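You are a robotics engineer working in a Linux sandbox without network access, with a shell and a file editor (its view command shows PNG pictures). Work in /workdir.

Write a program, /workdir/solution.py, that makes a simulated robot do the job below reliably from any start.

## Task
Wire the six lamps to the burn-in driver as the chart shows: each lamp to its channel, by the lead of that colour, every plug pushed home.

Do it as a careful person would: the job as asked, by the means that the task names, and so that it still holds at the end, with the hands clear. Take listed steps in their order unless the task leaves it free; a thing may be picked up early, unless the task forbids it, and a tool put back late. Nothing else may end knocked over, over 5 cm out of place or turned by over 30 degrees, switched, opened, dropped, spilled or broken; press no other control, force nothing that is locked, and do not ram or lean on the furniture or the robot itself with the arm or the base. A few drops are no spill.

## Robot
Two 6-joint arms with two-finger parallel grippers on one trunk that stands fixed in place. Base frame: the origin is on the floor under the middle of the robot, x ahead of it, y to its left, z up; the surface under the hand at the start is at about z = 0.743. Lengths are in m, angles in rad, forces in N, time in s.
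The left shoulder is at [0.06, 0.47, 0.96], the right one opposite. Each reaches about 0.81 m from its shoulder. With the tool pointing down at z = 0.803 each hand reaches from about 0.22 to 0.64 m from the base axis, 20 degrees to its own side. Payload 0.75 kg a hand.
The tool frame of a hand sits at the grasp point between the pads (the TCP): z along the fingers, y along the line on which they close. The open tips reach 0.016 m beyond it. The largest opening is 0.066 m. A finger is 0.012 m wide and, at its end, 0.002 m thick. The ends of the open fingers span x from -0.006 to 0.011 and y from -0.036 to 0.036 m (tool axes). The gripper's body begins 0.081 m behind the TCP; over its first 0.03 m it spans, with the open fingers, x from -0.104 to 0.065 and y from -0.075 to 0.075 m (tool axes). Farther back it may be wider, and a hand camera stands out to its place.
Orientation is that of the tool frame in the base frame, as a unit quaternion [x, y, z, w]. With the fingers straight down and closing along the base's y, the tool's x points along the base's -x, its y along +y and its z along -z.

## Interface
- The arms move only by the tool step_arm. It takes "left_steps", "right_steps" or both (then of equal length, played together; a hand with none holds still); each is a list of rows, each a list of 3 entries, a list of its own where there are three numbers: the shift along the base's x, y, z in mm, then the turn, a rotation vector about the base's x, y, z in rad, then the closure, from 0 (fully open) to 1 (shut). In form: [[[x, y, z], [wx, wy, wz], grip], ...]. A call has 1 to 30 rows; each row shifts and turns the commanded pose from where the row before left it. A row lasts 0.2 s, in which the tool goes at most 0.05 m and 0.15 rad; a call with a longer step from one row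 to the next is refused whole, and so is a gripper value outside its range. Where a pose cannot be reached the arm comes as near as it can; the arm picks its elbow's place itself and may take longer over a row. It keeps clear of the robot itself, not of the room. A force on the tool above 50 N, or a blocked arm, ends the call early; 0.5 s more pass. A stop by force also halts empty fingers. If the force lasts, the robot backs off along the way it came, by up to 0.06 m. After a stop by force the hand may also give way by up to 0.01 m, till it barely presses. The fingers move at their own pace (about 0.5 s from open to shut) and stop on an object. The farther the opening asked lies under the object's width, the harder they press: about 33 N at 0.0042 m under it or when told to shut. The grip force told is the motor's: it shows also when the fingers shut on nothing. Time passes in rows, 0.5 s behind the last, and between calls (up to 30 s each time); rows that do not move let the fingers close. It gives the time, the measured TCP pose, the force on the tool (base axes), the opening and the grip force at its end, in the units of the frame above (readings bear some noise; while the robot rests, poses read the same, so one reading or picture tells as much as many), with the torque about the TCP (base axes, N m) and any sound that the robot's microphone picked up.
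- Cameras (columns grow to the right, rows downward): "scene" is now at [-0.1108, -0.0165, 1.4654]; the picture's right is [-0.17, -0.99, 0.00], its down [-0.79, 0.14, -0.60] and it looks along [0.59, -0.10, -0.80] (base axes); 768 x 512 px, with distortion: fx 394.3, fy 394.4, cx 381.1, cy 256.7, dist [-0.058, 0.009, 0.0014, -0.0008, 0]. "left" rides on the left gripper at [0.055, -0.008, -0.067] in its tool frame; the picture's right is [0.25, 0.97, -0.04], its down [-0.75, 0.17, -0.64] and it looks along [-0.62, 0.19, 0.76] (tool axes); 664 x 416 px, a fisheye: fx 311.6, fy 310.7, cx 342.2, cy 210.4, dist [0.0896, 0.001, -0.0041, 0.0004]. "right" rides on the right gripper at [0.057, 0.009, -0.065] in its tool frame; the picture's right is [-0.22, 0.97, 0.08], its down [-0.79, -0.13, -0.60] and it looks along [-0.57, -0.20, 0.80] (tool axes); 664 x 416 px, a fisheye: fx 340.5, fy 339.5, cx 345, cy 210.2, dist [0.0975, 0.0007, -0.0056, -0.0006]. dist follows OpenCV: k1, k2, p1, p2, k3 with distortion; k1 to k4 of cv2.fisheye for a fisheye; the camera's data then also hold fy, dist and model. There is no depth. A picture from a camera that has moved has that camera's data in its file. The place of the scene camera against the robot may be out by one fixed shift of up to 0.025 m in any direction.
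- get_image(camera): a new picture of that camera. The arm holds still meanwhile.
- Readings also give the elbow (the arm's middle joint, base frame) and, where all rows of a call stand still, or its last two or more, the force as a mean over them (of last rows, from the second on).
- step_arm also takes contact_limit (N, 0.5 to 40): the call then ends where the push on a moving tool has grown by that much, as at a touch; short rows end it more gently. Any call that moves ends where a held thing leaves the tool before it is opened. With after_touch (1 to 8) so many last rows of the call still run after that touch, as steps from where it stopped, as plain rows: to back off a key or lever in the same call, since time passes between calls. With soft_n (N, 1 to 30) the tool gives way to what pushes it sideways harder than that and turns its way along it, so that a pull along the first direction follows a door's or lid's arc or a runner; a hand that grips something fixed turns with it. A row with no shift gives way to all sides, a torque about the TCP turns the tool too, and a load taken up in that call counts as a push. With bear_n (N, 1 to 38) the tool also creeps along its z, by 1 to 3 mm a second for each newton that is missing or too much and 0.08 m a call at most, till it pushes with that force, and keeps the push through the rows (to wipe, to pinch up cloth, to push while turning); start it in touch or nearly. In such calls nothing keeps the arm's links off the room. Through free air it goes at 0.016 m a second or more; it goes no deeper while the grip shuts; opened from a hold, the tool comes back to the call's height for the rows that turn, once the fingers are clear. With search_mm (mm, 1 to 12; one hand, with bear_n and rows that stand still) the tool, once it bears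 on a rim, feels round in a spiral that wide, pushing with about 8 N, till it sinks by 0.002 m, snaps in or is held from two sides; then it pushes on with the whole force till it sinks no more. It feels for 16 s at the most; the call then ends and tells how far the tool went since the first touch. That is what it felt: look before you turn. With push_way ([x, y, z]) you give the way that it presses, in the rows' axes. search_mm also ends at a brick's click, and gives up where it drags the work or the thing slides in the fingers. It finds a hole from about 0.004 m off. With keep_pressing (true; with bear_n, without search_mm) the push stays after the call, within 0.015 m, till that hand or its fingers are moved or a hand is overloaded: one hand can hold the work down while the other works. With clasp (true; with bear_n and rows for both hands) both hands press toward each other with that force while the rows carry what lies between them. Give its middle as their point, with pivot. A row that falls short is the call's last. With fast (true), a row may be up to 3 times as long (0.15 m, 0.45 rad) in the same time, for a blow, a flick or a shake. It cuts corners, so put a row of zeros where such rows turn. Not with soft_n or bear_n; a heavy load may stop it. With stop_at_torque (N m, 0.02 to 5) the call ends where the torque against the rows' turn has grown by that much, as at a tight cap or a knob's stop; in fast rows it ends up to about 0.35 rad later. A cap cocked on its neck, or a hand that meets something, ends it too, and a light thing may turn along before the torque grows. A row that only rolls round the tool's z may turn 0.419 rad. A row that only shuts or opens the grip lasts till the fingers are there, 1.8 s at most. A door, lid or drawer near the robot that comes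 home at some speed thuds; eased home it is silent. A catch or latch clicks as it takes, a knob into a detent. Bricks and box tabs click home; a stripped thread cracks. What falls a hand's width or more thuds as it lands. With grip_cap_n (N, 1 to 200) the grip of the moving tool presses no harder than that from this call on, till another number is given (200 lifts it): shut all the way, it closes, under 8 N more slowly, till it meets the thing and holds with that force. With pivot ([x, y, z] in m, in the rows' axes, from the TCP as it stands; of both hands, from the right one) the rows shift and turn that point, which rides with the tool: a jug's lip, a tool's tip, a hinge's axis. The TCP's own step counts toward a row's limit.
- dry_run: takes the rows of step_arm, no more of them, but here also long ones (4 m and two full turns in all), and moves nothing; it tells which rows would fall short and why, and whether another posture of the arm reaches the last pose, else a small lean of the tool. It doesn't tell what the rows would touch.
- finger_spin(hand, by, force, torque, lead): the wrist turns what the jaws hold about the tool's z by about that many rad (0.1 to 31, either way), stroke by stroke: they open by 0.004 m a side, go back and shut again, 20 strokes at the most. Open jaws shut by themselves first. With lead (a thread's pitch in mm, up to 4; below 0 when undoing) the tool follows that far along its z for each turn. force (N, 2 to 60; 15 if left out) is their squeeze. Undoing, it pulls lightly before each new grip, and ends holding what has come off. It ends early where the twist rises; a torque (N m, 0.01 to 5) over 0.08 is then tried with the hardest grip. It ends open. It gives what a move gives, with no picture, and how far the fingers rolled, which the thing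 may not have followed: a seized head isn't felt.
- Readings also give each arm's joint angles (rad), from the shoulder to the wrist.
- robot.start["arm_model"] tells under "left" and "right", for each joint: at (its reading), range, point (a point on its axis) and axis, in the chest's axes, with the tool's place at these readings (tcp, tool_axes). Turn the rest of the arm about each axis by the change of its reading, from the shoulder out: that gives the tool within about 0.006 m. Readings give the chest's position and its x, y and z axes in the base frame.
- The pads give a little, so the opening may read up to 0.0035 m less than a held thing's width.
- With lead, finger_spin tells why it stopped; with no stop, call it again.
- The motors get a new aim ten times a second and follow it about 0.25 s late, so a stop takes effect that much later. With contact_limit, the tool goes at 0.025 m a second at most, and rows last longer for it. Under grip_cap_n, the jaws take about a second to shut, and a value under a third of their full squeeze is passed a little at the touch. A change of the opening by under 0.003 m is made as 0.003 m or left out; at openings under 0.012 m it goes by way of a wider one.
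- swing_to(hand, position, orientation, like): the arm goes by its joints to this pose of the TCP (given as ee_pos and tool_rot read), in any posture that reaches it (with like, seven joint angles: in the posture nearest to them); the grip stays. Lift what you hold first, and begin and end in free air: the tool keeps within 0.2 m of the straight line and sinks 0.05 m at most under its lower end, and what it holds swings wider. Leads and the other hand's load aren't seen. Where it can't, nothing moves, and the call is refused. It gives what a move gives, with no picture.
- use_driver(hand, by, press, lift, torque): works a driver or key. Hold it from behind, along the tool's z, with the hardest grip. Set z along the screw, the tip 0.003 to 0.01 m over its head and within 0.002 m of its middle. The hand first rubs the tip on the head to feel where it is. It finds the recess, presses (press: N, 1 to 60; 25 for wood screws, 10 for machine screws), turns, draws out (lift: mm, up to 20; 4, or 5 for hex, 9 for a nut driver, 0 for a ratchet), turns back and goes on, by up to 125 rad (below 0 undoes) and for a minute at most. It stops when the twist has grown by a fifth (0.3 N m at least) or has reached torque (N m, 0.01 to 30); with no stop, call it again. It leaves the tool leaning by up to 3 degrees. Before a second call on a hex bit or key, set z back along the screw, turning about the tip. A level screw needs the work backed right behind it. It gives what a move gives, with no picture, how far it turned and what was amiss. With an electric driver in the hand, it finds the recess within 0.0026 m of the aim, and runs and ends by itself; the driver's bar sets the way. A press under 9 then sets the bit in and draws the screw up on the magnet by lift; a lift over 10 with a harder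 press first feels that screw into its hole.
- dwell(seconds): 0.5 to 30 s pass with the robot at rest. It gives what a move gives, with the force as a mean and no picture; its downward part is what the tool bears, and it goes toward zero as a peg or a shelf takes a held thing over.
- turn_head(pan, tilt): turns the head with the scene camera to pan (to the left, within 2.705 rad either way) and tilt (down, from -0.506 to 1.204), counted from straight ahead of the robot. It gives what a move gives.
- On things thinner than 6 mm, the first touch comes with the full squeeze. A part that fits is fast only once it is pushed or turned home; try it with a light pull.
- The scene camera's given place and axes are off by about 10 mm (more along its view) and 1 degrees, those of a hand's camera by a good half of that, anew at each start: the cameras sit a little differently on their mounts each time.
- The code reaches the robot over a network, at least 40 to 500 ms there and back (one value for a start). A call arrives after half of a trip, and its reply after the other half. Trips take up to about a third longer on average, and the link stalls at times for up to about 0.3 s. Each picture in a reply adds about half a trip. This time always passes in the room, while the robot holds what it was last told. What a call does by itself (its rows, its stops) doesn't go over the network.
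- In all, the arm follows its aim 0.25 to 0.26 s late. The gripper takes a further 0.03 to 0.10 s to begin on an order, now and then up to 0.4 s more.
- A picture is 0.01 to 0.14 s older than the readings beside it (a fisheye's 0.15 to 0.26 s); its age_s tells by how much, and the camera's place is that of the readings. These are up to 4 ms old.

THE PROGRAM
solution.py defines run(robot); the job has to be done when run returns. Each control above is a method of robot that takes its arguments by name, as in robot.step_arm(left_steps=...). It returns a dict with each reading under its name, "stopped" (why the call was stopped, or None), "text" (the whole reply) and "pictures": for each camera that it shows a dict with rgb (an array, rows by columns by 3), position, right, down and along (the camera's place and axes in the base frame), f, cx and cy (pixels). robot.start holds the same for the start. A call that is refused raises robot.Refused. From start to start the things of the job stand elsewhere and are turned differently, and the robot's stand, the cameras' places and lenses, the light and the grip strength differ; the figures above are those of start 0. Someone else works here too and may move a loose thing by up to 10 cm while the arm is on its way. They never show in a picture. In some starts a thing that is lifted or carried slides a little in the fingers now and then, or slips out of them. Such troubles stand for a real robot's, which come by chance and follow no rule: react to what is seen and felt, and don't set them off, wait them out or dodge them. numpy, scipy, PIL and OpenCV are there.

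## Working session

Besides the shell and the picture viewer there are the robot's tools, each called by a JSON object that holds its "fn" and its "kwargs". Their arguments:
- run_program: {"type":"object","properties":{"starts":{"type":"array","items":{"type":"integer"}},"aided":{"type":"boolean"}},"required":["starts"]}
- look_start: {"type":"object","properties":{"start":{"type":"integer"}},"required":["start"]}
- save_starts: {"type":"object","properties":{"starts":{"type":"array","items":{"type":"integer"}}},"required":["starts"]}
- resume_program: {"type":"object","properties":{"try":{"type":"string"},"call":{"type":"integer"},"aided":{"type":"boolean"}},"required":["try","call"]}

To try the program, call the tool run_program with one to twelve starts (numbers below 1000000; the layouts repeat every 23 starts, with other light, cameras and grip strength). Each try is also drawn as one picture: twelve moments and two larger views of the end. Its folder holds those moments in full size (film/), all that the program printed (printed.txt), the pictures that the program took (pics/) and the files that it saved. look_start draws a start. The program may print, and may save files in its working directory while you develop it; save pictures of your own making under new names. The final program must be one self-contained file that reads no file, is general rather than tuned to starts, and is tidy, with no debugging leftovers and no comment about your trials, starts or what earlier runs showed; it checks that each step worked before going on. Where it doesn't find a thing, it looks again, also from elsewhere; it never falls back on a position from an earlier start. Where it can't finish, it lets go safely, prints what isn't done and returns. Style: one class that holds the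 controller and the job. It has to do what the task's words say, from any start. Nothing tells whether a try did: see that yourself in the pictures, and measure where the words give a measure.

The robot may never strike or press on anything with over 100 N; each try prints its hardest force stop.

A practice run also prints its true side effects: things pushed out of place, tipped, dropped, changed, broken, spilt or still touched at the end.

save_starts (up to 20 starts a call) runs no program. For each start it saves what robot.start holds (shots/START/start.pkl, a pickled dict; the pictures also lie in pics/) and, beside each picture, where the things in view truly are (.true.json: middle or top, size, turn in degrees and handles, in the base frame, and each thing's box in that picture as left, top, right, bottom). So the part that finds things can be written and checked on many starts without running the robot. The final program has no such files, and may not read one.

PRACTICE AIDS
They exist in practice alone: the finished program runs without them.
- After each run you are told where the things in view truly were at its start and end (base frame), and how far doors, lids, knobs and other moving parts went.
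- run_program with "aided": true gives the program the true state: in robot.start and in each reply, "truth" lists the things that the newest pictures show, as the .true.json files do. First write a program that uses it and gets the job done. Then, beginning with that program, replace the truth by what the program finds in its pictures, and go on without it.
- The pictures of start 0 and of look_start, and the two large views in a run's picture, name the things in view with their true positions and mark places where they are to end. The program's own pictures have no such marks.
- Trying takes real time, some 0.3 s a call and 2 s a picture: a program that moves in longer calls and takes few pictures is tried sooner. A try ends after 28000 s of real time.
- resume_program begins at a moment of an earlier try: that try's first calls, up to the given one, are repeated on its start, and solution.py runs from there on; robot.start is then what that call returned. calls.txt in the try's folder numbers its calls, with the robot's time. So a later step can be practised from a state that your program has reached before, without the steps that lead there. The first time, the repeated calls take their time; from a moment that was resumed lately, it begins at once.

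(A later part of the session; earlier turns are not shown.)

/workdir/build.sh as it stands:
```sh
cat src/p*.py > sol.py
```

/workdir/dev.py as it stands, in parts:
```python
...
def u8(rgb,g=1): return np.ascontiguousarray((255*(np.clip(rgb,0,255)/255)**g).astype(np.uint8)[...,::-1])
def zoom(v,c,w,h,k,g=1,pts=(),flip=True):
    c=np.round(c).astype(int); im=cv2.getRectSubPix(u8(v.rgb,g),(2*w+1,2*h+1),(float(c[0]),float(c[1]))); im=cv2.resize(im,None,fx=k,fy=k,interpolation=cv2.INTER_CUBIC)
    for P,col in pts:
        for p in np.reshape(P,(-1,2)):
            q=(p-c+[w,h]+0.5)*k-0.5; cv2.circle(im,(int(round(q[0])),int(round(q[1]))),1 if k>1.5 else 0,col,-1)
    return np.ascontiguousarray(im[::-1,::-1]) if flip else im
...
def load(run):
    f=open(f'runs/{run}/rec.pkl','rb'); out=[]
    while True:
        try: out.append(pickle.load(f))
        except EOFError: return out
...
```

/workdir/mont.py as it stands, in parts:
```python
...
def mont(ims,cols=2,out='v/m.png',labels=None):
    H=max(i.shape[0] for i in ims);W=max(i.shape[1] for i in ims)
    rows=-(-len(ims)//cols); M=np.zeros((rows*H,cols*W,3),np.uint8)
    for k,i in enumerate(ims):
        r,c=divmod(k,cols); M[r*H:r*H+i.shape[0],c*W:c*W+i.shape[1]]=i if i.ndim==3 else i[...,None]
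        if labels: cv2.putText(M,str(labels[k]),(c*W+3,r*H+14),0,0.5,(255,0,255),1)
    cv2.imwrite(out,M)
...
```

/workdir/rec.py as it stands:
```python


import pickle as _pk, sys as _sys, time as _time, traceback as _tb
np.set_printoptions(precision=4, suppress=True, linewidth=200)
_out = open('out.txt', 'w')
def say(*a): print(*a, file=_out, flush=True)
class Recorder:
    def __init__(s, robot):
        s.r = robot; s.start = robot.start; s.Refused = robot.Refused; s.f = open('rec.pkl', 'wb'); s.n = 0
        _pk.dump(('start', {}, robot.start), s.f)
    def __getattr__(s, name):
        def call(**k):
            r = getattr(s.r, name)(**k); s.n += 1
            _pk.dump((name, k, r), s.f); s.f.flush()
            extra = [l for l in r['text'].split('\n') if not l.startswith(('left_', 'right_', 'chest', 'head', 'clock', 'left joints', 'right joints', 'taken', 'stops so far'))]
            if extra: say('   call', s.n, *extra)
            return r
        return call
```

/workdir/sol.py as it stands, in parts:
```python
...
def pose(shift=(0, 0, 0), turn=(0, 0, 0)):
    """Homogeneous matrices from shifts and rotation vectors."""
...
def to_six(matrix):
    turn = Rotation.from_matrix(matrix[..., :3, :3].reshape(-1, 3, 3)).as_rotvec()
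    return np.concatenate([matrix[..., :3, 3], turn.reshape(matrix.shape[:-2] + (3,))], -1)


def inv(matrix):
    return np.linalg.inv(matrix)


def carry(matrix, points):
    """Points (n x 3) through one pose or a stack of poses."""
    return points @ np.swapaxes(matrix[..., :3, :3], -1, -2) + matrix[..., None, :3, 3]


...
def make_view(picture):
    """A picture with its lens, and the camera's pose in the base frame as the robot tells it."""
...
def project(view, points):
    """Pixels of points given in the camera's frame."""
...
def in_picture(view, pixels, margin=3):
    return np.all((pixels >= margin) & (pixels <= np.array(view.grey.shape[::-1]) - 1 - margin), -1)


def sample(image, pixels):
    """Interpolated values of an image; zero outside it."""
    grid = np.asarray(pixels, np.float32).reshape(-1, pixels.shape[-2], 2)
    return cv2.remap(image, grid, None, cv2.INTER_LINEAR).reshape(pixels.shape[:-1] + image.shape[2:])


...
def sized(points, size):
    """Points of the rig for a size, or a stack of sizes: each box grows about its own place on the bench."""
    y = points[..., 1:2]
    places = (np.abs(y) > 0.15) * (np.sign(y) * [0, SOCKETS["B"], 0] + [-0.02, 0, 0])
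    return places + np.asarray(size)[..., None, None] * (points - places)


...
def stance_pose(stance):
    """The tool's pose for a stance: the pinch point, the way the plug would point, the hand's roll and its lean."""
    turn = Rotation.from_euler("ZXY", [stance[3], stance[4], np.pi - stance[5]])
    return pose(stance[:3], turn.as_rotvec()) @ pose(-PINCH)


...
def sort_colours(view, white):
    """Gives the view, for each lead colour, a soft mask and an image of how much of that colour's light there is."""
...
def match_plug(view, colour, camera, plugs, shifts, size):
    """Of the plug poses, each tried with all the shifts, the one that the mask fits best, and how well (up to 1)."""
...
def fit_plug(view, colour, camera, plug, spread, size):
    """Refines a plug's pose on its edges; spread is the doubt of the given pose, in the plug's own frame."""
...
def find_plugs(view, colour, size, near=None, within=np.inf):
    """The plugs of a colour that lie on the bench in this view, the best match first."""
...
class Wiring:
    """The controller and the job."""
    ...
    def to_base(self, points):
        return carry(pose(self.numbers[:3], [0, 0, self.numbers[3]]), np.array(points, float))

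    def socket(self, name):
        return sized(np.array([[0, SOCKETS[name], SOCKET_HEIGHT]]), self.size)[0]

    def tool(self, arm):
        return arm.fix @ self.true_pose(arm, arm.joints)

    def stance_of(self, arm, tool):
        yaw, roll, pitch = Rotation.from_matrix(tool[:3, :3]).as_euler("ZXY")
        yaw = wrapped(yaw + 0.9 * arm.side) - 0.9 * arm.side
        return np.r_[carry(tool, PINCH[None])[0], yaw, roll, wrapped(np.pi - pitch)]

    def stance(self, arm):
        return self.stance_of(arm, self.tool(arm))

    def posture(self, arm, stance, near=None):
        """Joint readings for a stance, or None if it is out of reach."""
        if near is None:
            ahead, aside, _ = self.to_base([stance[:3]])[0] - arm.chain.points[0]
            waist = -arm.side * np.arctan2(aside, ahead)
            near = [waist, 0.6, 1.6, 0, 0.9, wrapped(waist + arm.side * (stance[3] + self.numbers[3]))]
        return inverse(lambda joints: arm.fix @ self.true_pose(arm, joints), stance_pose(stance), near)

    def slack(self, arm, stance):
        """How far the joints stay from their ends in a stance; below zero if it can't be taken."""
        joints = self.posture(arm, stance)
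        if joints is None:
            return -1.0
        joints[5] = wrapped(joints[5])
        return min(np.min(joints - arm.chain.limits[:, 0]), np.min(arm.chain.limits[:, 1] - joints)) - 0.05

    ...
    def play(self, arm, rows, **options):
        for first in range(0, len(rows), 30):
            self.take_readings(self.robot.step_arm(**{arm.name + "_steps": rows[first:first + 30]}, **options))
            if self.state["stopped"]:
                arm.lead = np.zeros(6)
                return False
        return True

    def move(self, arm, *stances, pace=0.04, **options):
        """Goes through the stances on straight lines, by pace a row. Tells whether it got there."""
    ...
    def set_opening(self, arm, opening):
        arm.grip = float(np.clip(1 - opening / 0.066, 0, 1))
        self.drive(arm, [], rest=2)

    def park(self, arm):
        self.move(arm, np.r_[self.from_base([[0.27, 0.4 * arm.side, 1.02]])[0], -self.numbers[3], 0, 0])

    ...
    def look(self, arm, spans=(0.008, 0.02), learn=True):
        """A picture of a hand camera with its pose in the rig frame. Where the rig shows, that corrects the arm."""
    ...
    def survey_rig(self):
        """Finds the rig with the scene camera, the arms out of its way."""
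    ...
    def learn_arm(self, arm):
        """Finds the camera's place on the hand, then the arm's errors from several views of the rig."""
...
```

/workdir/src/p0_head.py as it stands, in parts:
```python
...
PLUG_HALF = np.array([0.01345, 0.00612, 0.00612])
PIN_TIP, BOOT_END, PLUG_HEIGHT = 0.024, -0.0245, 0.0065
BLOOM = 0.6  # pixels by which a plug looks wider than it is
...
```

View /workdir/start0/pics/000_scene.png

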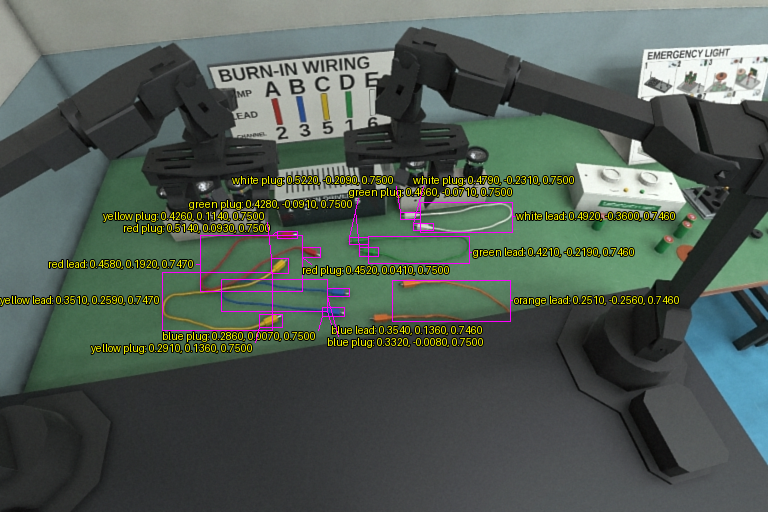

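```bash
cd /workdir && ls runs/009_start12 runs/009_start12/pics | head -80; cat runs/009_start12/out.txt | head -120; cat mont.py
```

```text
runs/009_start12:
calls.txt
film
film.png
out.txt
pics
printed.txt
rec.pkl
solution.py
views.pkl

runs/009_start12/pics:
000_left.json
000_left.png
000_right.json
000_right.png
000_scene.json
000_scene.png
005_scene.json
005_scene.png
009_left.json
009_left.png
011_left.json
011_left.png
013_left.json
013_left.png
016_left.json
016_left.png
018_left.json
018_left.png
021_left.json
021_left.png
023_left.json
023_left.png
027_left.json
027_left.png
031_left.json
031_left.png
034_left.json
034_left.png
038_left.json
038_left.png
040_left.json
040_left.png
043_left.json
043_left.png
046_left.json
046_left.png
049_left.json
049_left.png
051_left.json
051_left.png
053_left.json
053_left.png
056_left.json
056_left.png
060_left.json
060_left.png
064_left.json
064_left.png
066_left.json
066_left.png
071_left.json
071_left.png
075_left.json
075_left.png
079_left.json
079_left.png
081_left.json
081_left.png
084_left.json
084_left.png
087_left.json
087_left.png
090_left.json
090_left.png
092_left.json
092_left.png
094_left.json
094_left.png
yellow 0.92852086 [-249.7  104.8    4.9 -1686.0    0.0  380.0]
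30 over [-251.8  108.0   67.6 -1696.2  -29.4  370.9] F [  -2.5    1.8    4.5] open 0.0258 0.1
   plug 1.0 [-249.6  106.2    4.2 -1686.7    0.0  380.0]
32 over [-248.9  106.0   29.4 -1691.5   -1.7  385.1] F [   2.5   -1.0    6.6] open 0.0258 0.0
   plug 1.0 [-250.4  107.3    2.9 -1686.9    0.0  380.0]
   call 33 left hand out of reach, approached as far as the arm can: row 4 (row 4: the arm would meet the robot's body; short by 0.003 m and 0.0 rad)
34 over [-250.3  108.2    9.0 -1686.6    3.8  377.2] F [   3.5   -0.4    6.4] open 0.0258 0.0
   plug 0.95 [-251.2  111.0    3.3 -1656.6    0.0  380.0]
35 shut [-250.4  108.1    8.9 -1685.5    3.3  377.5] F [   2.6   -0.9    5.0] open 0.0 25.8
36 lifted [-250.3  107.1   68.3 -1686.1    3.3  375.2] F [   0.4   -0.8  -10.8] open 0.0 25.4
   pre       [  -1.6   -1.2   -5.7   76.3   27.2   28.9]
   held -0.07 [  -6.0   -3.0   -2.0    0.0   -0.0    0.0]
   held 0.0 [ -12.0   -6.0   -4.0    0.0   -0.0    0.0]
   tip [ -38.0   -4.3   -1.3]
40 near [ -25.8  206.3   43.8    2.2   -3.3  377.6] F [ -11.1    5.9    2.6] open 0.0 25.7
   tip [ -14.8    0.2    1.4]
   held 0.0 [ -18.0   -9.0   -6.0    0.0   -0.0    0.0]
   tip [ -21.3   -3.9   -0.8]
42 near [ -12.6  208.9   42.7    0.7   -2.7  373.2] F [ -11.6    5.7    2.6] open 0.0 25.8
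   tip [  -7.6   -0.2   -1.8]
   held 0.0 [ -24.0  -12.0   -8.0    0.0   -0.0    0.0]
   tip [ -13.2   -4.3   -3.2]
44 near [  -6.2  209.5   45.0    4.2    1.8  370.0] F [ -15.8    3.4    8.9] open 0.0 25.9
   tip [  -7.3   -2.6   -1.5]
   held 0.0 [ -30.0  -15.0  -10.0    0.0   -0.0    0.0]
   tip [  -7.6   -2.9   -1.1]
46 push [  -6.4  209.2   45.3    0.0    4.2  366.2] F [ -27.6    6.3   10.0] open 0.0 25.8
   tip [  -7.5   -2.9   -1.2] lag [  -4.3    5.1   -9.5    4.9    1.6   -6.6]
47 push [  -6.2  209.2   45.3    1.4    9.1  359.8] F [ -35.4    8.3   14.2] open 0.0 26.1
   tip [  -7.3   -2.8   -1.3] lag [  -8.7    7.5  -12.1    3.2   -7.6   -8.8]
48 push [  -6.2  209.2   45.1    0.9   12.7  352.9] F [ -41.0    9.6   16.2] open 0.0 25.7
   tip [  -7.4   -2.8   -1.4] lag [ -12.5   10.6  -16.2   -0.8  -14.5   -7.5]
   held 0.0 [ -30.0  -15.0  -10.0    0.0   -0.0    0.0]
   tip [  -7.7   -2.9   -1.1]
   call 50 stops so far: 1, the hardest at 57 N stopped in row 1 (left hand): the force on the tool passed its limit at 57 N (the readings are from after the stop); the commanded pose is now the measured one
50 relax [  -7.2  209.9   45.5    7.1   20.3  342.0] F [   0.1   -1.1    3.0] open 0.0 0.0
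   call 51 stops so far: 1, the hardest at 57 N
52 open [  -6.9  210.0   45.0    7.6   20.0  340.3] F [  -1.9    2.2   -1.0] open 0.024 0.0
   call 53 stops so far: 1, the hardest at 57 N
   call 55 stops so far: 1, the hardest at 57 N
   call 56 stops so far: 1, the hardest at 57 N
   call 57 stops so far: 1, the hardest at 57 N
   call 59 stops so far: 1, the hardest at 57 N
   call 60 stops so far: 1, the hardest at 57 N
blue 0.999381 [-207.4  -16.7    5.1 -2063.2    0.0  380.0]
   call 62 stops so far: 1, the hardest at 57 N
   call 63 stops so far: 1, the hardest at 57 N
64 over [-208.8  -14.3   64.8 -2077.0  -37.8  377.7] F [ -10.9   11.3    3.2] open 0.0258 0.0
   plug 1.0 [-203.1  -15.3    5.3 -2049.4    0.0  380.0]
   call 65 stops so far: 1, the hardest at 57 N
66 over [-203.3  -13.3   31.0 -2052.1    1.0  375.2] F [   1.3   -1.4    5.5] open 0.0258 0.1
   plug 1.0 [-203.2  -15.1    4.7 -2048.4    0.0  380.0]
   call 67 stops so far: 1, the hardest at 57 N
68 over [-202.0  -15.6    4.7 -2042.4    6.9  379.5] F [  -5.9    8.4    7.0] open 0.0258 0.1
   plug 1.0 [-203.1  -14.6    4.3 -2050.7    0.0  380.0]
   call 69 stops so far: 1, the hardest at 57 N
69 shut [-201.6  -16.5    5.1 -2043.1   11.1  382.7] F [  -3.7    6.1    5.8] open 0.0117 33.2
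   call 70 stops so far: 1, the hardest at 57 N
70 lifted [-202.3  -16.8   59.1 -2044.0   -5.3  376.2] F [  -0.4   -0.4   -9.6] open 0.0117 32.9
   pre       [   0.6   -1.4   -0.3   36.1   14.0   -8.6]
   held 0.75 [   1.1   -0.7   -0.6   -1.1    6.2   -7.7]
   call 72 stops so far: 1, the hardest at 57 N
   held 0.79 [   0.7   -0.8   -0.5    2.7    6.6  -13.1]
   tip [ -34.1    0.4    9.7]
   call 74 stops so far: 1, the hardest at 57 N
74 near [ -37.9  275.8   38.0    7.1   -2.4  385.2] F [ -10.9    3.3    4.5] open 0.0117 33.2
   tip [ -14.2   -0.1   -1.0]
   held 0.8 [   0.5   -0.8   -0.3    7.2   17.0   -9.8]
   tip [ -14.4   -0.4   -0.9]
   call 76 stops so far: 1, the hardest at 57 N
76 near [ -30.4  275.4   38.1    7.2   -3.0  400.5] F [  -9.4    2.7    5.9] open 0.0117 32.7
   tip [  -6.9   -0.5   -0.5]
   held 0.8 [   0.3   -0.9   -0.2   13.2   18.9   -8.9]
   tip [  -7.0   -0.6   -0.6]
   call 78 stops so far: 1, the hardest at 57 N
78 near [ -27.2  274.4   37.9   14.6  -17.8  391.6] F [ -16.8    4.6    7.2] open 0.0117 32.9
   tip [  -3.8   -1.3   -0.9]
   held 0.8 [   0.3   -0.9   -0.2   14.0   19.7   -6.4]
   tip [  -4.1   -1.7   -0.5]
   call 80 stops so far: 1, the hardest at 57 N
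80 push [ -27.7  274.1   35.6   13.2  -13.1  383.2] F [ -19.1    2.7    6.2] open 0.0117 32.6
   tip [  -4.3   -1.7   -3.4] lag [  -4.1   -3.7   -4.4   -0.2   -2.9   -2.0]
   call 81 stops so far: 1, the hardest at 57 N
81 push [ -27.4  274.0   34.1   11.7  -11.0  376.8] F [ -23.2    2.4    5.5] open 0.0117 33.1
   tip [  -4.1   -1.8   -5.0] lag [  -7.0   -4.0   -9.2   -3.4   -4.5   -0.3]
   call 82 stops so far: 1, the hardest at 57 N
82 push [ -27.3  273.7   33.2   10.4   -8.7  370.3] F [ -29.4    3.0    5.3] open 0.0117 32.6
   tip [  -3.9   -2.1   -6.1] lag [ -10.5   -2.7  -13.8   -7.2   -8.1    1.4]
   held 0.8 [   0.2   -0.9   -0.1   16.5   20.0   -4.1]
   tip [  -4.0   -2.3   -6.3]
   call 84 stops so far: 1, the hardest at 57 N
84 push [ -27.5  273.3   31.0   12.0   -4.4  363.3] F [ -33.9    1.6    7.4] open 0.0117 32.9
   tip [  -4.1   -2.5   -8.5] lag [ -14.8   -4.8  -17.1   -9.3  -13.1   -0.9]
   call 85 stops so far: 1, the hardest at 57 N
85 push [ -27.0  273.0   27.6   12.3   -1.5  355.1] F [ -37.0    3.6    8.1] open 0.0117 32.4
   tip [  -3.7   -2.8  -12.1] lag [ -18.4  -11.4  -19.6   -7.9  -13.7   -6.3]
   call 86 stops so far: 1, the hardest at 57 N
86 push [ -26.9  273.0   27.7   10.4    0.3  350.1] F [ -40.2    2.4    9.3] open 0.0117 32.6
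   tip [  -3.6   -2.8  -12.1] lag [ -21.4   -6.7  -25.8  -10.8  -17.5   -4.2]
   held 0.8 [   0.3   -0.8   -0.2   15.7   19.0   -2.0]
   tip [  -3.8   -2.8  -11.6]
   call 88 stops so far: 1, the hardest at 57 N
88 push [ -27.2  272.6   26.8   12.3    7.8  347.7] F [ -45.2    2.7    9.8] open 0.0117 33.1
   tip [  -3.9   -3.2  -13.1] lag [ -25.7   -6.4  -30.2  -11.8  -22.0   -6.0]
   call 89 stops so far: 1, the hardest at 57 N
89 relax [ -27.2  272.5   26.7   16.7    6.5  348.1] F [ -20.6   -6.8   10.1] open 0.0117 32.4
   call 90 stops so far: 1, the hardest at 57 N
91 open [ -14.3  277.6   29.8   12.3   -8.0  377.2] F [  -4.9    0.3   -2.2] open 0.0238 0.1
   call 92 stops so far: 1, the hardest at 57 N
   call 94 stops so far: 1, the hardest at 57 N
   call 95 stops so far: 1, the hardest at 57 N
   call 96 stops so far: 1, the hardest at 57 N
   call 98 stops so far: 1, the hardest at 57 N
   call 99 stops so far: 1, the hardest at 57 N
red 0.9940354 [-131.0   83.2    5.6 -1675.6    0.0  380.0]
   call 101 stops so far: 1, the hardest at 57 N
   call 102 stops so far: 1, the hardest at 57 N
103 over [-133.0   86.2   67.3 -1690.3  -34.8  374.7] F [  -9.1    7.4    3.4] open 0.0257 0.0
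   plug 1.0 [-126.6   85.9    5.8 -1674.0    0.0  380.0]
   call 104 stops so far: 1, the hardest at 57 N
import sys,cv2,numpy as np
def mont(ims,cols=2,out='v/m.png',labels=None):
    H=max(i.shape[0] for i in ims);W=max(i.shape[1] for i in ims)
    rows=-(-len(ims)//cols); M=np.zeros((rows*H,cols*W,3),np.uint8)
    for k,i in enumerate(ims):
        r,c=divmod(k,cols); M[r*H:r*H+i.shape[0],c*W:c*W+i.shape[1]]=i if i.ndim==3 else i[...,None]
        if labels: cv2.putText(M,str(labels[k]),(c*W+3,r*H+14),0,0.5,(255,0,255),1)
    cv2.imwrite(out,M)
if __name__=='__main__':
    fs=sys.argv[2:]
    ims=[cv2.imread(f) for f in fs]
    ims=[i if 'scene' in f or 'film' in f else i[::-1,::-1] for i,f in zip(ims,fs)]
    mont(ims,int(sys.argv[1]),labels=[f.split('/')[-1][:-4] for f in fs])
```

```bash
cd /workdir && sed -i 's/PIN_TIP, BOOT_END, PLUG_HEIGHT = 0.024, -0.0245, 0.0065/PIN_TIP, BOOT_END, PLUG_HEIGHT = 0.0227, -0.025, 0.0065/' src/p0_head.py && cat > e.py <<'EOF'
def white_of(W,size):
    P=sized(np.array([[0,s*y,0.022] for s in (1,-1) for y in np.linspace(.18,.37,30)]),size); wh=[]
    for v in W:
        px=project(v,carry(inv(v.camera),P)); ok=in_picture(v,px)&(sample(v.hidden,px)<.5); wh.append(sample(v.rgb,px)[ok])
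    wh=np.vstack(wh); return np.median(wh/wh[:,1:2],0)
def run(robot):
    try: go(robot)
    except Exception: say(_tb.format_exc())
def go(robot):
    np.set_printoptions(formatter={'float':lambda x:'%6.1f'%x})
    R=Recorder(robot); j=Wiring(R)
    j.survey_rig(); a=j.arms[0]; j.learn_arm(a); white=None
    def st(tag): say(R.n,tag,j.stance(a)*1000,'F',np.array(j.state['left_contact_force']),'open',j.state['left_opening'],j.state['left_grasp_force'])
    for colour,sock in (('yellow','C'),('blue','B'),('red','2')):
        P=[]
        for y in (0.15,0.02):
            j.move(a,[-0.25,y,0.18,0,0,-0.2]); j.set_opening(a,0.066); v=j.look(a)
            if white is None: white=white_of([v],j.size)
            sort_colours(v,white); P+=find_plugs(v,colour,j.size)
        def gs(p): return np.r_[carry(p.pose,np.array([[-0.001,0,0]]))[0],np.arctan2(p.pose[1,0],p.pose[0,0]),0,0.38]
        P=[p for p in P if j.slack(a,gs(p))>0 and j.to_base([p.place])[0,0]>0.29]
        if not P or j.slack(a,np.r_[j.socket(sock)-[0.013,0,0],0,0,0.38])<0: say('skip',colour); continue
        p=max(P,key=lambda p:p.score); say(colour,p.score,gs(p)*1000)
        j.move(a,gs(p)+[0,0,0.06,0,0,0]); j.set_opening(a,0.026)
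        for h in (0.025,0.0,None):
            v=j.look(a,spans=()); sort_colours(v,white); p=find_plugs(v,colour,j.size,p.place,0.02)[0]; st('over'); say('   plug',round(p.score,2),gs(p)*1000)
            if h is not None: j.move(a,gs(p)+[0,0,h,0,0,0],pace=0.01)
        pre=inv(j.tool(a))@p.pose
        j.set_opening(a,0); st('shut')
        j.move(a,j.stance(a)+[0,0,0.06,0,0,0]); st('lifted')
        if a.opening<0.008: j.set_opening(a,0.066); continue
        nominal=inv(stance_pose([0,0,0,0,0,0.38]))
        def inhand(v,held):
            sort_colours(v,white)
            sh=(np.mgrid[-6:7,-3:4,-2:3].reshape(3,-1).T*0.001)@held[:3,:3].T
            s,h=match_plug(v,colour,a.mount,[held],sh,j.size*1.023)
            s,h=fit_plug(v,colour,a.mount,h,[.003,.003,.003,.03,.1,.05],j.size*1.023)
            say(R.n,'  held',round(s,2),to_six(inv(nominal)@h)*1000); return h
        say('   pre      ',to_six(inv(nominal)@pre)*1000)
        held=inhand(j.look(a),nominal)
        S=j.socket(sock)
        def aim(gap): return j.stance_of(a,pose(S-[gap+PIN_TIP*j.size,0,0])@inv(held))
        def tip(): return (carry(j.tool(a)@held,np.array([[PIN_TIP*j.size,0,0]]))[0]-S)*1000
        j.move(a,aim(0.06)+[0,0,0.03,0,0,0],aim(0.03))
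        for gap in (0.015,0.007,0.003):
            held=inhand(j.look(a),held); say('   tip',tip()); j.move(a,aim(gap),pace=0.005,rest=2); st('near'); say('   tip',tip())
        held=inhand(j.look(a),held); say('   tip',tip())
        j.move(a,aim(-0.002),pace=0.003,rest=2); st('in'); say('   tip',tip())
        inhand(j.look(a,learn=False),held); say('   tip',tip())
        q=a.joints.copy(); dq=(j.posture(a,j.stance(a)+[0.001,0,0,0,0,0],q)-q)
        for k in range(10):
            j.play(a,[[[1.5*np.cos(j.numbers[3]),1.5*np.sin(j.numbers[3]),0],[0,0,0],1]]*2+[[[0,0,0],[0,0,0],1]]*2); st('push'); say('   tip',tip())
            if k%2==1: inhand(j.look(a,learn=False),held); say('   tip',tip())
            if j.state['stopped'] or np.linalg.norm(j.state['left_contact_force'])>42: break
        j.play(a,[[[-10,0,0],[0,0,0],1]]); st('relax')
        j.set_opening(a,0.024); j.look(a); st('open')
        j.move(a,j.stance(a)+[-0.01,0,0.04,0,0,0]); j.look(a)
        j.move(a,j.stance(a)+[-0.05,0,0.06,0,0,0])
    j.park(a); R.get_image(camera='scene')
EOF
sh build.sh; cat sol.py rec.py e.py > solution.py
```

```text
(no output)
```

{"fn": "run_program", "kwargs": {"starts": [12,20,15,17]}}

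```text
start 12: the program ran to its end; ended at 58 s after 30 calls; force stops 0; side effects: none; picture: runs/010_start12/film.png
truly, at the start (base frame, m): red lead middle [0.385, 0.306, 0.748]; red plug middle [0.368, 0.155, 0.748], turned 111.0 degrees; red plug middle [0.472, 0.21, 0.748], turned 133.0 degrees; blue lead middle [0.287, 0.175, 0.746]; blue plug middle [0.303, 0.044, 0.748], turned -97.0 degrees; blue plug middle [0.358, 0.056, 0.748], turned 25.0 degrees; yellow lead middle [0.297, 0.338, 0.744]; yellow plug middle [0.246, 0.163, 0.748], turned 80.0 degrees; yellow plug middle [0.346, 0.24, 0.748], turned -94.0 degrees; green lead middle [0.396, -0.056, 0.744]; green plug middle [0.436, 0.084, 0.748], turned 63.0 degrees; green plug middle [0.479, 0.063, 0.748], turned 72.0 degrees; white lead middle [0.451, -0.157, 0.744]; white plug middle [0.437, 0.004, 0.748], turned 106.0 degrees; white plug middle [0.466, -0.04, 0.748], turned -154.0 degrees; orange lead middle [0.324, -0.225, 0.745]
truly, at the end (base frame, m): red lead middle [0.385, 0.306, 0.748]; red plug middle [0.368, 0.155, 0.748], turned 111.0 degrees; red plug middle [0.472, 0.21, 0.748], turned 133.0 degrees; blue lead middle [0.287, 0.175, 0.746]; blue plug middle [0.303, 0.044, 0.748], turned -97.0 degrees; blue plug middle [0.358, 0.056, 0.748], turned 25.0 degrees; yellow lead middle [0.297, 0.338, 0.744]; yellow plug middle [0.246, 0.163, 0.748], turned 80.0 degrees; yellow plug middle [0.346, 0.24, 0.748], turned -94.0 degrees; green lead middle [0.396, -0.056, 0.744]; green plug middle [0.436, 0.084, 0.748], turned 63.0 degrees; green plug middle [0.479, 0.063, 0.748], turned 72.0 degrees; white lead middle [0.451, -0.157, 0.744]; white plug middle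 [0.437, 0.004, 0.748], turned 106.0 degrees; white plug middle [0.466, -0.04, 0.748], turned -154.0 degrees; orange lead middle [0.324, -0.225, 0.745]

start 20: the program ran to its end; ended at 179 s after 133 calls; force stops 0; side effects: none; picture: runs/010_start20/film.png
truly, at the start (base frame, m): red lead middle [0.48, 0.341, 0.735]; red plug middle [0.461, 0.257, 0.738], turned -104.0 degrees; red plug middle [0.464, 0.173, 0.738], turned 90.0 degrees; blue lead middle [0.376, 0.247, 0.735]; blue plug middle [0.336, 0.092, 0.738], turned 177.0 degrees; blue plug middle [0.398, 0.13, 0.738], turned -143.0 degrees; yellow lead middle [0.226, 0.31, 0.733]; yellow plug middle [0.251, 0.182, 0.738], turned -69.0 degrees; yellow plug middle [0.294, 0.181, 0.738], turned -140.0 degrees; green lead middle [0.419, -0.134, 0.735]; green plug middle [0.376, -0.016, 0.738], turned -124.0 degrees; green plug middle [0.412, 0.022, 0.738], turned 91.0 degrees; white lead middle [0.503, -0.177, 0.735]; white plug middle [0.49, -0.024, 0.738], turned 103.0 degrees; white plug middle [0.539, -0.053, 0.738], turned -14.0 degrees; orange lead middle [0.251, -0.134, 0.731]
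truly, at the end (base frame, m): red lead middle [0.45, 0.247, 0.738]; red plug middle [0.536, 0.158, 0.767], turned 179.0 degrees; red plug middle [0.49, 0.124, 0.738], turned 2.0 degrees; blue lead middle [0.383, 0.322, 0.741]; blue plug middle [0.528, 0.377, 0.771], turned -167.0 degrees; blue plug middle [0.39, 0.158, 0.738], turned -106.0 degrees; yellow lead middle [0.326, 0.326, 0.74]; yellow plug middle [0.245, 0.167, 0.738], turned -115.0 degrees; yellow plug middle [0.526, 0.306, 0.768], turned 178.0 degrees; green lead middle [0.419, -0.134, 0.735]; green plug middle [0.376, -0.016, 0.738], turned -124.0 degrees; green plug middle [0.412, 0.022, 0.738], turned 91.0 degrees; white lead middle [0.503, -0.177, 0.735]; white plug middle [0.49, -0.024, 0.738], turned 103.0 degrees; white plug middle [0.539, -0.053, 0.738], turned -14.0 degrees; orange lead middle [0.251, -0.134, 0.731]

start 15: the program ran to its end; ended at 174 s after 103 calls; force stops 0; side effects: none; picture: runs/010_start15/film.png
truly, at the start (base frame, m): red lead middle [0.517, 0.228, 0.737]; red plug middle [0.455, 0.142, 0.74], turned -160.0 degrees; red plug middle [0.463, 0.065, 0.74], turned 79.0 degrees; blue lead middle [0.291, 0.144, 0.736]; blue plug middle [0.226, -0.013, 0.74], turned 63.0 degrees; blue plug middle [0.33, 0.024, 0.74], turned -59.0 degrees; yellow lead middle [0.457, 0.18, 0.736]; yellow plug middle [0.364, 0.108, 0.74], turned -144.0 degrees; yellow plug middle [0.417, 0.02, 0.74], turned -29.0 degrees; green lead middle [0.469, -0.152, 0.738]; green plug middle [0.404, -0.028, 0.74], turned 76.0 degrees; green plug middle [0.449, -0.01, 0.74], turned 110.0 degrees; white lead middle [0.381, -0.264, 0.736]; white plug middle [0.374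, -0.119, 0.74], turned -56.0 degrees; white plug middle [0.453, -0.132, 0.74], turned 63.0 degrees; orange lead middle [0.271, -0.261, 0.736]
truly, at the end (base frame, m): red lead middle [0.516, 0.226, 0.737]; red plug middle [0.451, 0.136, 0.74], turned 104.0 degrees; red plug middle [0.463, 0.065, 0.74], turned 80.0 degrees; blue lead middle [0.346, 0.197, 0.739]; blue plug middle [0.235, 0.011, 0.74], turned 57.0 degrees; blue plug middle [0.557, 0.238, 0.767], turned -176.0 degrees; yellow lead middle [0.481, 0.189, 0.741]; yellow plug middle [0.557, 0.167, 0.773], turned 156.0 degrees; yellow plug middle [0.42, 0.029, 0.74], turned 18.0 degrees; green lead middle [0.469, -0.152, 0.738]; green plug middle [0.404, -0.028, 0.74], turned 76.0 degrees; green plug middle [0.449, -0.01, 0.74], turned 110.0 degrees; white lead middle [0.381, -0.264, 0.736]; white plug middle [0.374, -0.119, 0.74], turned -56.0 degrees; white plug middle [0.453, -0.132, 0.74], turned 63.0 degrees; orange lead middle [0.271, -0.261, 0.736]

start 17: the program ran to its end; ended at 148 s after 101 calls; force stops 0; side effects: none; picture: runs/010_start17/film.png
truly, at the start (base frame, m): red lead middle [0.462, 0.311, 0.752]; red plug middle [0.435, 0.153, 0.755], turned 75.0 degrees; red plug middle [0.478, 0.188, 0.755], turned -96.0 degrees; blue lead middle [0.285, 0.322, 0.753]; blue plug middle [0.245, 0.192, 0.755], turned 179.0 degrees; blue plug middle [0.288, 0.169, 0.755], turned 137.0 degrees; yellow lead middle [0.282, 0.353, 0.754]; yellow plug middle [0.353, 0.227, 0.756], turned -51.0 degrees; yellow plug middle [0.393, 0.255, 0.755], turned -138.0 degrees; green lead middle [0.31, -0.081, 0.754]; green plug middle [0.359, 0.025, 0.755], turned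 173.0 degrees; green plug middle [0.385, 0.055, 0.755], turned 174.0 degrees; white lead middle [0.474, -0.033, 0.752]; white plug middle [0.481, 0.125, 0.755], turned 94.0 degrees; white plug middle [0.446, 0.063, 0.756], turned -45.0 degrees; orange lead middle [0.402, -0.185, 0.752]
truly, at the end (base frame, m): red lead middle [0.421, 0.254, 0.753]; red plug middle [0.528, 0.166, 0.781], turned -164.0 degrees; red plug middle [0.496, 0.158, 0.755], turned -123.0 degrees; blue lead middle [0.287, 0.321, 0.753]; blue plug middle [0.244, 0.19, 0.755], turned 168.0 degrees; blue plug middle [0.289, 0.17, 0.755], turned 129.0 degrees; yellow lead middle [0.34, 0.307, 0.759]; yellow plug middle [0.512, 0.299, 0.787], turned 170.0 degrees; yellow plug middle [0.396, 0.254, 0.755], turned 36.0 degrees; green lead middle [0.31, -0.081, 0.754]; green plug middle [0.359, 0.025, 0.755], turned 173.0 degrees; green plug middle [0.385, 0.055, 0.755], turned 174.0 degrees; white lead middle [0.474, -0.033, 0.752]; white plug middle [0.481, 0.125, 0.755], turned 94.0 degrees; white plug middle [0.446, 0.063, 0.756], turned -45.0 degrees; orange lead middle [0.402, -0.185, 0.752]
```

```bash
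cd /workdir && cat runs/010_start20/out.txt | paste -sd' ' | sed -E 's/ +/ /g; s/ ([0-9]+ (over|shut|lifted|near|in|push|relax|open|held))/\n\1/g' | cut -c1-190
```

```text
yellow 0.90512663 [-260.6 94.2 4.5 -1230.2 0.0 380.0]
30 over [-260.8 96.3 68.1 -1243.7 -23.7 375.5] F [ -1.5 -1.2 5.3] open 0.026 0.0 plug 1.0 [-260.4 93.0 5.1 -1235.6 0.0 380.0]
32 over [-261.1 92.3 30.8 -1240.8 -3.0 378.6] F [ 4.6 -1.7 5.4] open 0.026 0.0 plug 1.0 [-261.4 93.8 4.7 -1230.4 0.0 380.0]
34 over [-263.0 94.0 5.0 -1231.7 0.5 378.0] F [ 2.7 -1.2 5.2] open 0.026 0.0 plug 1.0 [-262.4 94.2 4.0 -1232.1 0.0 380.0]
35 shut [-262.1 94.3 5.0 -1230.6 5.3 380.8] F [ 3.4 -1.5 3.7] open 0.0109 32.0
36 lifted [-262.6 94.2 62.7 -1223.0 -1.1 378.9] F [ -2.1 1.4 -12.1] open 0.0109 32.6 pre [ 1.0 0.6 -1.0 36.8 0.8 -0.4]
37 held 0.66 [ 2.5 -0.2 -1.9 7.9 26.4 -1.6]
39 held 0.65 [ 3.1 0.1 -2.6 13.6 5.2 -6.1] tip [ -30.1 -1.6 -1.7]
40 near [ -40.9 206.0 42.4 10.9 -13.1 384.3] F [ -14.7 6.1 3.5] open 0.0109 32.1 tip [ -15.3 0.8 -0.1]
41 held 0.65 [ 3.1 0.1 -2.6 18.5 0.2 -7.5] tip [ -15.3 0.1 0.1]
42 near [ -32.7 206.1 42.2 6.7 -18.4 376.1] F [ -9.6 4.3 4.2] open 0.0109 31.9 tip [ -7.1 0.7 -0.5]
43 held 0.65 [ 2.9 0.1 -2.5 21.7 5.7 -3.5] tip [ -7.5 0.6 -0.2]
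44 near [ -26.9 204.3 42.8 -0.9 -26.1 390.1] F [ -10.1 2.5 4.8] open 0.0109 32.3 tip [ -1.5 -1.2 0.5]
45 held 0.65 [ 2.9 0.0 -2.5 25.4 3.3 -4.6] tip [ -1.1 -1.3 0.6]
46 in [ -24.8 205.0 41.7 7.0 -21.8 383.9] F [ -16.2 6.7 4.0] open 0.0109 32.3 tip [ 0.7 -0.3 -0.7]
47 held 0.65 [ 2.9 0.0 -2.5 29.1 2.6 -4.7] tip [ 0.4 -0.4 -0.5]
48 push [ -24.0 204.7 41.5 5.9 -19.9 381.0] F [ -18.8 6.4 5.7] open 0.0109 32.2 tip [ 1.4 -0.6 -1.0]
49 push [ -23.6 204.6 41.2 6.7 -18.0 375.3] F [ -24.8 6.0 7.3] open 0.0109 32.0 tip [ 1.8 -0.7 -1.3]
50 held 0.65 [ 2.9 0.0 -2.4 29.3 5.2 -2.6] tip [ 1.5 -0.6 -1.3]
51 push [ -23.6 204.7 41.0 11.2 -17.2 368.8] F [ -32.8 9.4 12.1] open 0.0109 32.0 tip [ 1.8 -0.5 -1.8]
52 push [ -23.5 204.8 40.9 12.0 -14.7 363.4] F [ -37.9 9.5 14.1] open 0.0109 32.2 tip [ 1.9 -0.4 -1.9]
53 held 0.66 [ 2.9 0.1 -2.4 29.7 3.6 0.4] tip [ 1.6 -0.5 -1.4]
54 push [ -23.9 204.4 40.5 11.3 -11.6 351.7] F [ -43.8 12.1 18.6] open 0.0109 31.5 tip [ 1.5 -0.8 -2.7]
55 relax [ -23.8 204.3 38.7 11.9 -16.0 365.0] F [ -0.5 -4.2 10.2] open 0.011 31.9
57 open [ -18.8 205.0 39.3 10.5 -23.8 379.5] F [ 1.3 -1.4 1.7] open 0.0239 0.0 blue 0.9952015 [-223.2 2.8 4.2 -2069.9 0.0 380.0]
69 over [-224.3 5.0 63.9 -2086.6 -43.2 390.2] F [ -10.4 9.4 4.0] open 0.026 0.1 plug 1.0 [-223.2 2.2 5.5 -2075.3 0.0 380.0]
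71 over [-223.4 1.6 31.1 -2078.0 5.0 376.7] F [ 4.4 -3.0 6.2] open 0.026 0.0 plug 1.0 [-222.8 2.9 5.6 -2075.5 0.0 380.0]
73 over [-222.6 3.6 6.1 -2070.4 1.4 384.1] F [ -6.2 6.0 5.3] open 0.026 0.0 plug 0.98 [-222.9 3.4 6.1 -2075.1 0.0 380.0]
74 shut [-222.2 3.8 6.0 -2071.9 2.1 382.5] F [ -13.4 11.1 6.8] open 0.0109 31.8
75 lifted [-223.0 4.9 61.4 -2067.4 -14.7 378.3] F [ -2.1 1.9 -9.7] open 0.0109 32.3 pre [ 1.3 -0.1 0.0 12.0 6.9 -4.8]
76 held 0.67 [ 3.3 0.1 -1.2 4.8 6.9 -2.9]
78 held 0.61 [ 3.0 -0.0 -1.1 5.5 21.3 -6.8] tip [ -33.7 -2.7 3.6]
79 near [ -40.9 274.5 40.5 5.0 -2.0 401.9] F [ -14.2 2.0 6.1] open 0.0109 32.3 tip [ -15.4 -0.6 -0.4]
80 held 0.62 [ 3.6 0.2 -1.6 4.0 2.0 -6.2] tip [ -14.5 -0.6 -0.6]
81 near [ -32.6 275.9 40.9 7.8 -4.1 381.6] F [ -15.3 4.1 3.8] open 0.0109 31.1 tip [ -6.5 1.2 -0.6]
82 held 0.69 [ 3.6 0.2 -1.7 3.2 -2.4 -3.7] tip [ -7.0 1.0 -0.3]
83 near [ -29.0 274.6 41.4 -2.3 -3.5 381.3] F [ -15.1 3.1 3.0] open 0.0109 33.0 tip [ -2.9 -0.3 -0.2]
84 held 0.68 [ 2.8 0.0 -1.0 3.9 18.5 -0.4] tip [ -3.8 -0.7 0.4]
85 in [ -23.9 274.5 40.4 8.9 -6.5 393.2] F [ -11.5 0.7 7.9] open 0.0109 32.0 tip [ 1.4 -0.3 -0.5]
86 held 0.63 [ 2.6 -0.0 -0.7 7.0 27.3 1.8] tip [ 1.6 -0.1 -0.7]
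87 push [ -23.5 274.7 40.2 6.8 -5.5 390.8] F [ -28.8 4.7 10.0] open 0.0109 31.7 tip [ 1.8 -0.1 -0.9]
88 push [ -23.3 274.6 40.2 9.7 -5.0 383.2] F [ -33.7 5.8 13.8] open 0.0109 32.4 tip [ 1.9 -0.1 -1.0]
89 held 0.65 [ 2.6 0.0 -0.7 8.3 24.1 4.4] tip [ 1.7 -0.2 -0.7]
90 push [ -23.1 274.5 39.9 10.5 -1.9 373.7] F [ -41.9 6.3 16.7] open 0.0109 31.6 tip [ 2.1 -0.2 -1.5] call 91 heard: snap
91 relax [ -18.8 274.6 40.0 7.0 -7.7 398.5] F [ 10.0 -4.5 5.5] open 0.0109 32.2
93 open [ -19.8 274.8 38.9 12.0 -6.4 402.6] F [ 8.0 -2.8 0.4] open 0.0239 0.1 red 0.9620633 [ -88.7 159.7 4.7 -751.6 0.0 380.0]
105 over [ -91.5 160.9 65.5 -763.9 -27.8 371.0] F [ 4.7 -2.3 6.3] open 0.026 0.1 plug 1.0 [ -89.0 159.9 7.1 -782.4 0.0 380.0]
107 over [ -89.4 159.1 33.0 -789.5 2.0 379.1] F [ 4.8 -1.3 6.7] open 0.026 0.0 plug 1.0 [ -89.9 160.5 7.6 -786.4 0.0 380.0]
109 over [ -89.9 161.9 7.8 -784.7 1.6 376.0] F [ 4.0 -2.5 5.7] open 0.026 0.0 plug 0.82 [ -90.1 160.8 7.3 -785.5 0.0 380.0]
110 shut [ -90.2 162.1 7.5 -777.9 -5.2 379.4] F [ 5.0 -2.2 7.1] open 0.0109 32.3
111 lifted [ -89.9 163.1 62.7 -776.2 -2.8 371.8] F [ -1.0 0.3 -10.7] open 0.0109 32.0 pre [ 1.6 -1.0 -0.4 2.2 -21.4 -0.7]
112 held 0.56 [ 2.8 -0.2 -0.5 4.8 14.6 5.6]
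114 held 0.68 [ 2.6 -0.2 -0.4 7.8 16.8 5.8] tip [ -30.3 0.5 4.0]
115 near [ -38.5 56.7 39.6 -3.4 -3.9 389.6] F [ -16.9 12.2 3.3] open 0.0109 31.9 tip [ -14.8 0.9 -0.8]
116 held 0.67 [ 2.5 -0.2 -0.4 10.7 12.2 4.5] tip [ -14.9 0.5 -1.3]
117 near [ -29.6 54.1 39.9 -2.8 -14.8 397.5] F [ -9.3 6.9 5.2] open 0.0109 32.0 tip [ -6.0 -1.7 -0.3]
118 held 0.67 [ 2.4 -0.2 -0.3 11.8 16.5 5.9] tip [ -5.9 -1.6 -0.3]
119 near [ -27.0 57.1 39.9 -4.5 -6.3 395.5] F [ -16.8 13.9 3.1] open 0.0109 32.2 tip [ -3.4 1.2 -0.3]
120 held 0.68 [ 2.0 -0.3 0.1 14.1 28.2 8.2] tip [ -3.9 1.1 0.2]
121 in [ -23.5 55.0 39.8 -12.6 -15.6 404.4] F [ -16.8 10.1 6.6] open 0.0109 31.9 tip [ -0.4 -1.1 -0.1]
122 held 0.67 [ 2.1 -0.3 -0.0 16.9 27.1 8.8] tip [ -0.4 -0.9 -0.2]
123 push [ -23.3 54.9 39.7 -2.4 -14.8 396.8] F [ -33.4 21.7 9.6] open 0.0109 32.2 tip [ -0.2 -1.0 -0.4]
124 push [ -23.4 54.8 39.8 1.3 -12.7 392.8] F [ -37.7 23.2 12.5] open 0.0109 32.1 tip [ -0.3 -1.0 -0.4]
125 held 0.7 [ 2.1 -0.2 -0.0 14.8 25.3 15.0] tip [ -0.4 -1.1 -0.2]
126 relax [ -23.5 54.9 39.4 -7.4 -15.9 408.0] F [ 6.4 -8.0 8.8] open 0.0109 31.9
128 open [ -22.3 53.8 39.4 -15.6 -18.2 413.6] F [ 6.2 -6.0 2.0] open 0.0239 0.1
```

```bash
cd /workdir && ls runs/010_start20/pics | grep png | tr '\n' ' '; cat runs/010_start20/calls.txt | sed -n 80,100p | cut -c1-200; cd runs/010_start20/pics; python3 ../../../mont.py 2>/dev/null; cd /workdir
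```

```text
000_left.png 000_right.png 000_scene.png 005_scene.png 009_left.png 011_left.png 013_left.png 016_left.png 018_left.png 021_left.png 023_left.png 027_left.png 031_left.png 034_left.png 038_left.png 040_left.png 043_left.png 046_left.png 049_left.png 051_left.png 053_left.png 056_left.png 058_left.png 061_left.png 065_left.png 069_left.png 072_left.png 077_left.png 080_left.png 085_left.png 087_left.png 090_left.png 093_left.png 096_left.png 098_left.png 100_left.png 102_left.png 105_left.png 108_left.png 113_left.png 115_left.png 120_left.png 123_left.png 127_left.png 129_left.png 131_left.png 135_left.png 137_left.png 139_left.png 141_left.png 144_left.png 146_left.png 149_left.png 152_left.png 155_left.png 158_scene.png 80 117.9 s get_image
81 119.6 s step_arm
82 119.6 s get_image
83 121.1 s step_arm
84 121.2 s get_image
85 123.1 s step_arm
86 123.1 s get_image
87 124.6 s step_arm
88 126.0 s step_arm
89 126.1 s get_image
90 127.5 s step_arm
91 128.3 s step_arm
92 129.7 s step_arm
93 129.8 s get_image
94 131.6 s step_arm
95 131.6 s get_image
96 133.9 s step_arm
97 137.0 s step_arm
98 138.2 s step_arm
99 138.2 s get_image
100 141.1 s step_arm
```

```bash
cd /workdir && cat > t22.py <<'EOF'
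from dev import *
run=sys.argv[1]; calls=[int(c) for c in sys.argv[2:]]
L=load(run); ims=[]
for c in calls:
    name,k,r=L[c]; v=make_view(r['pictures'][k['camera']])
    ims.append(zoom(v,np.array([300,200]),110,100,2,0.8) if k['camera']!='scene' else u8(v.rgb))
mont(ims,3,labels=calls)
EOF
python3 t22.py 010_start20 84 86 89 93 95 59
```

```text
(no output)
```

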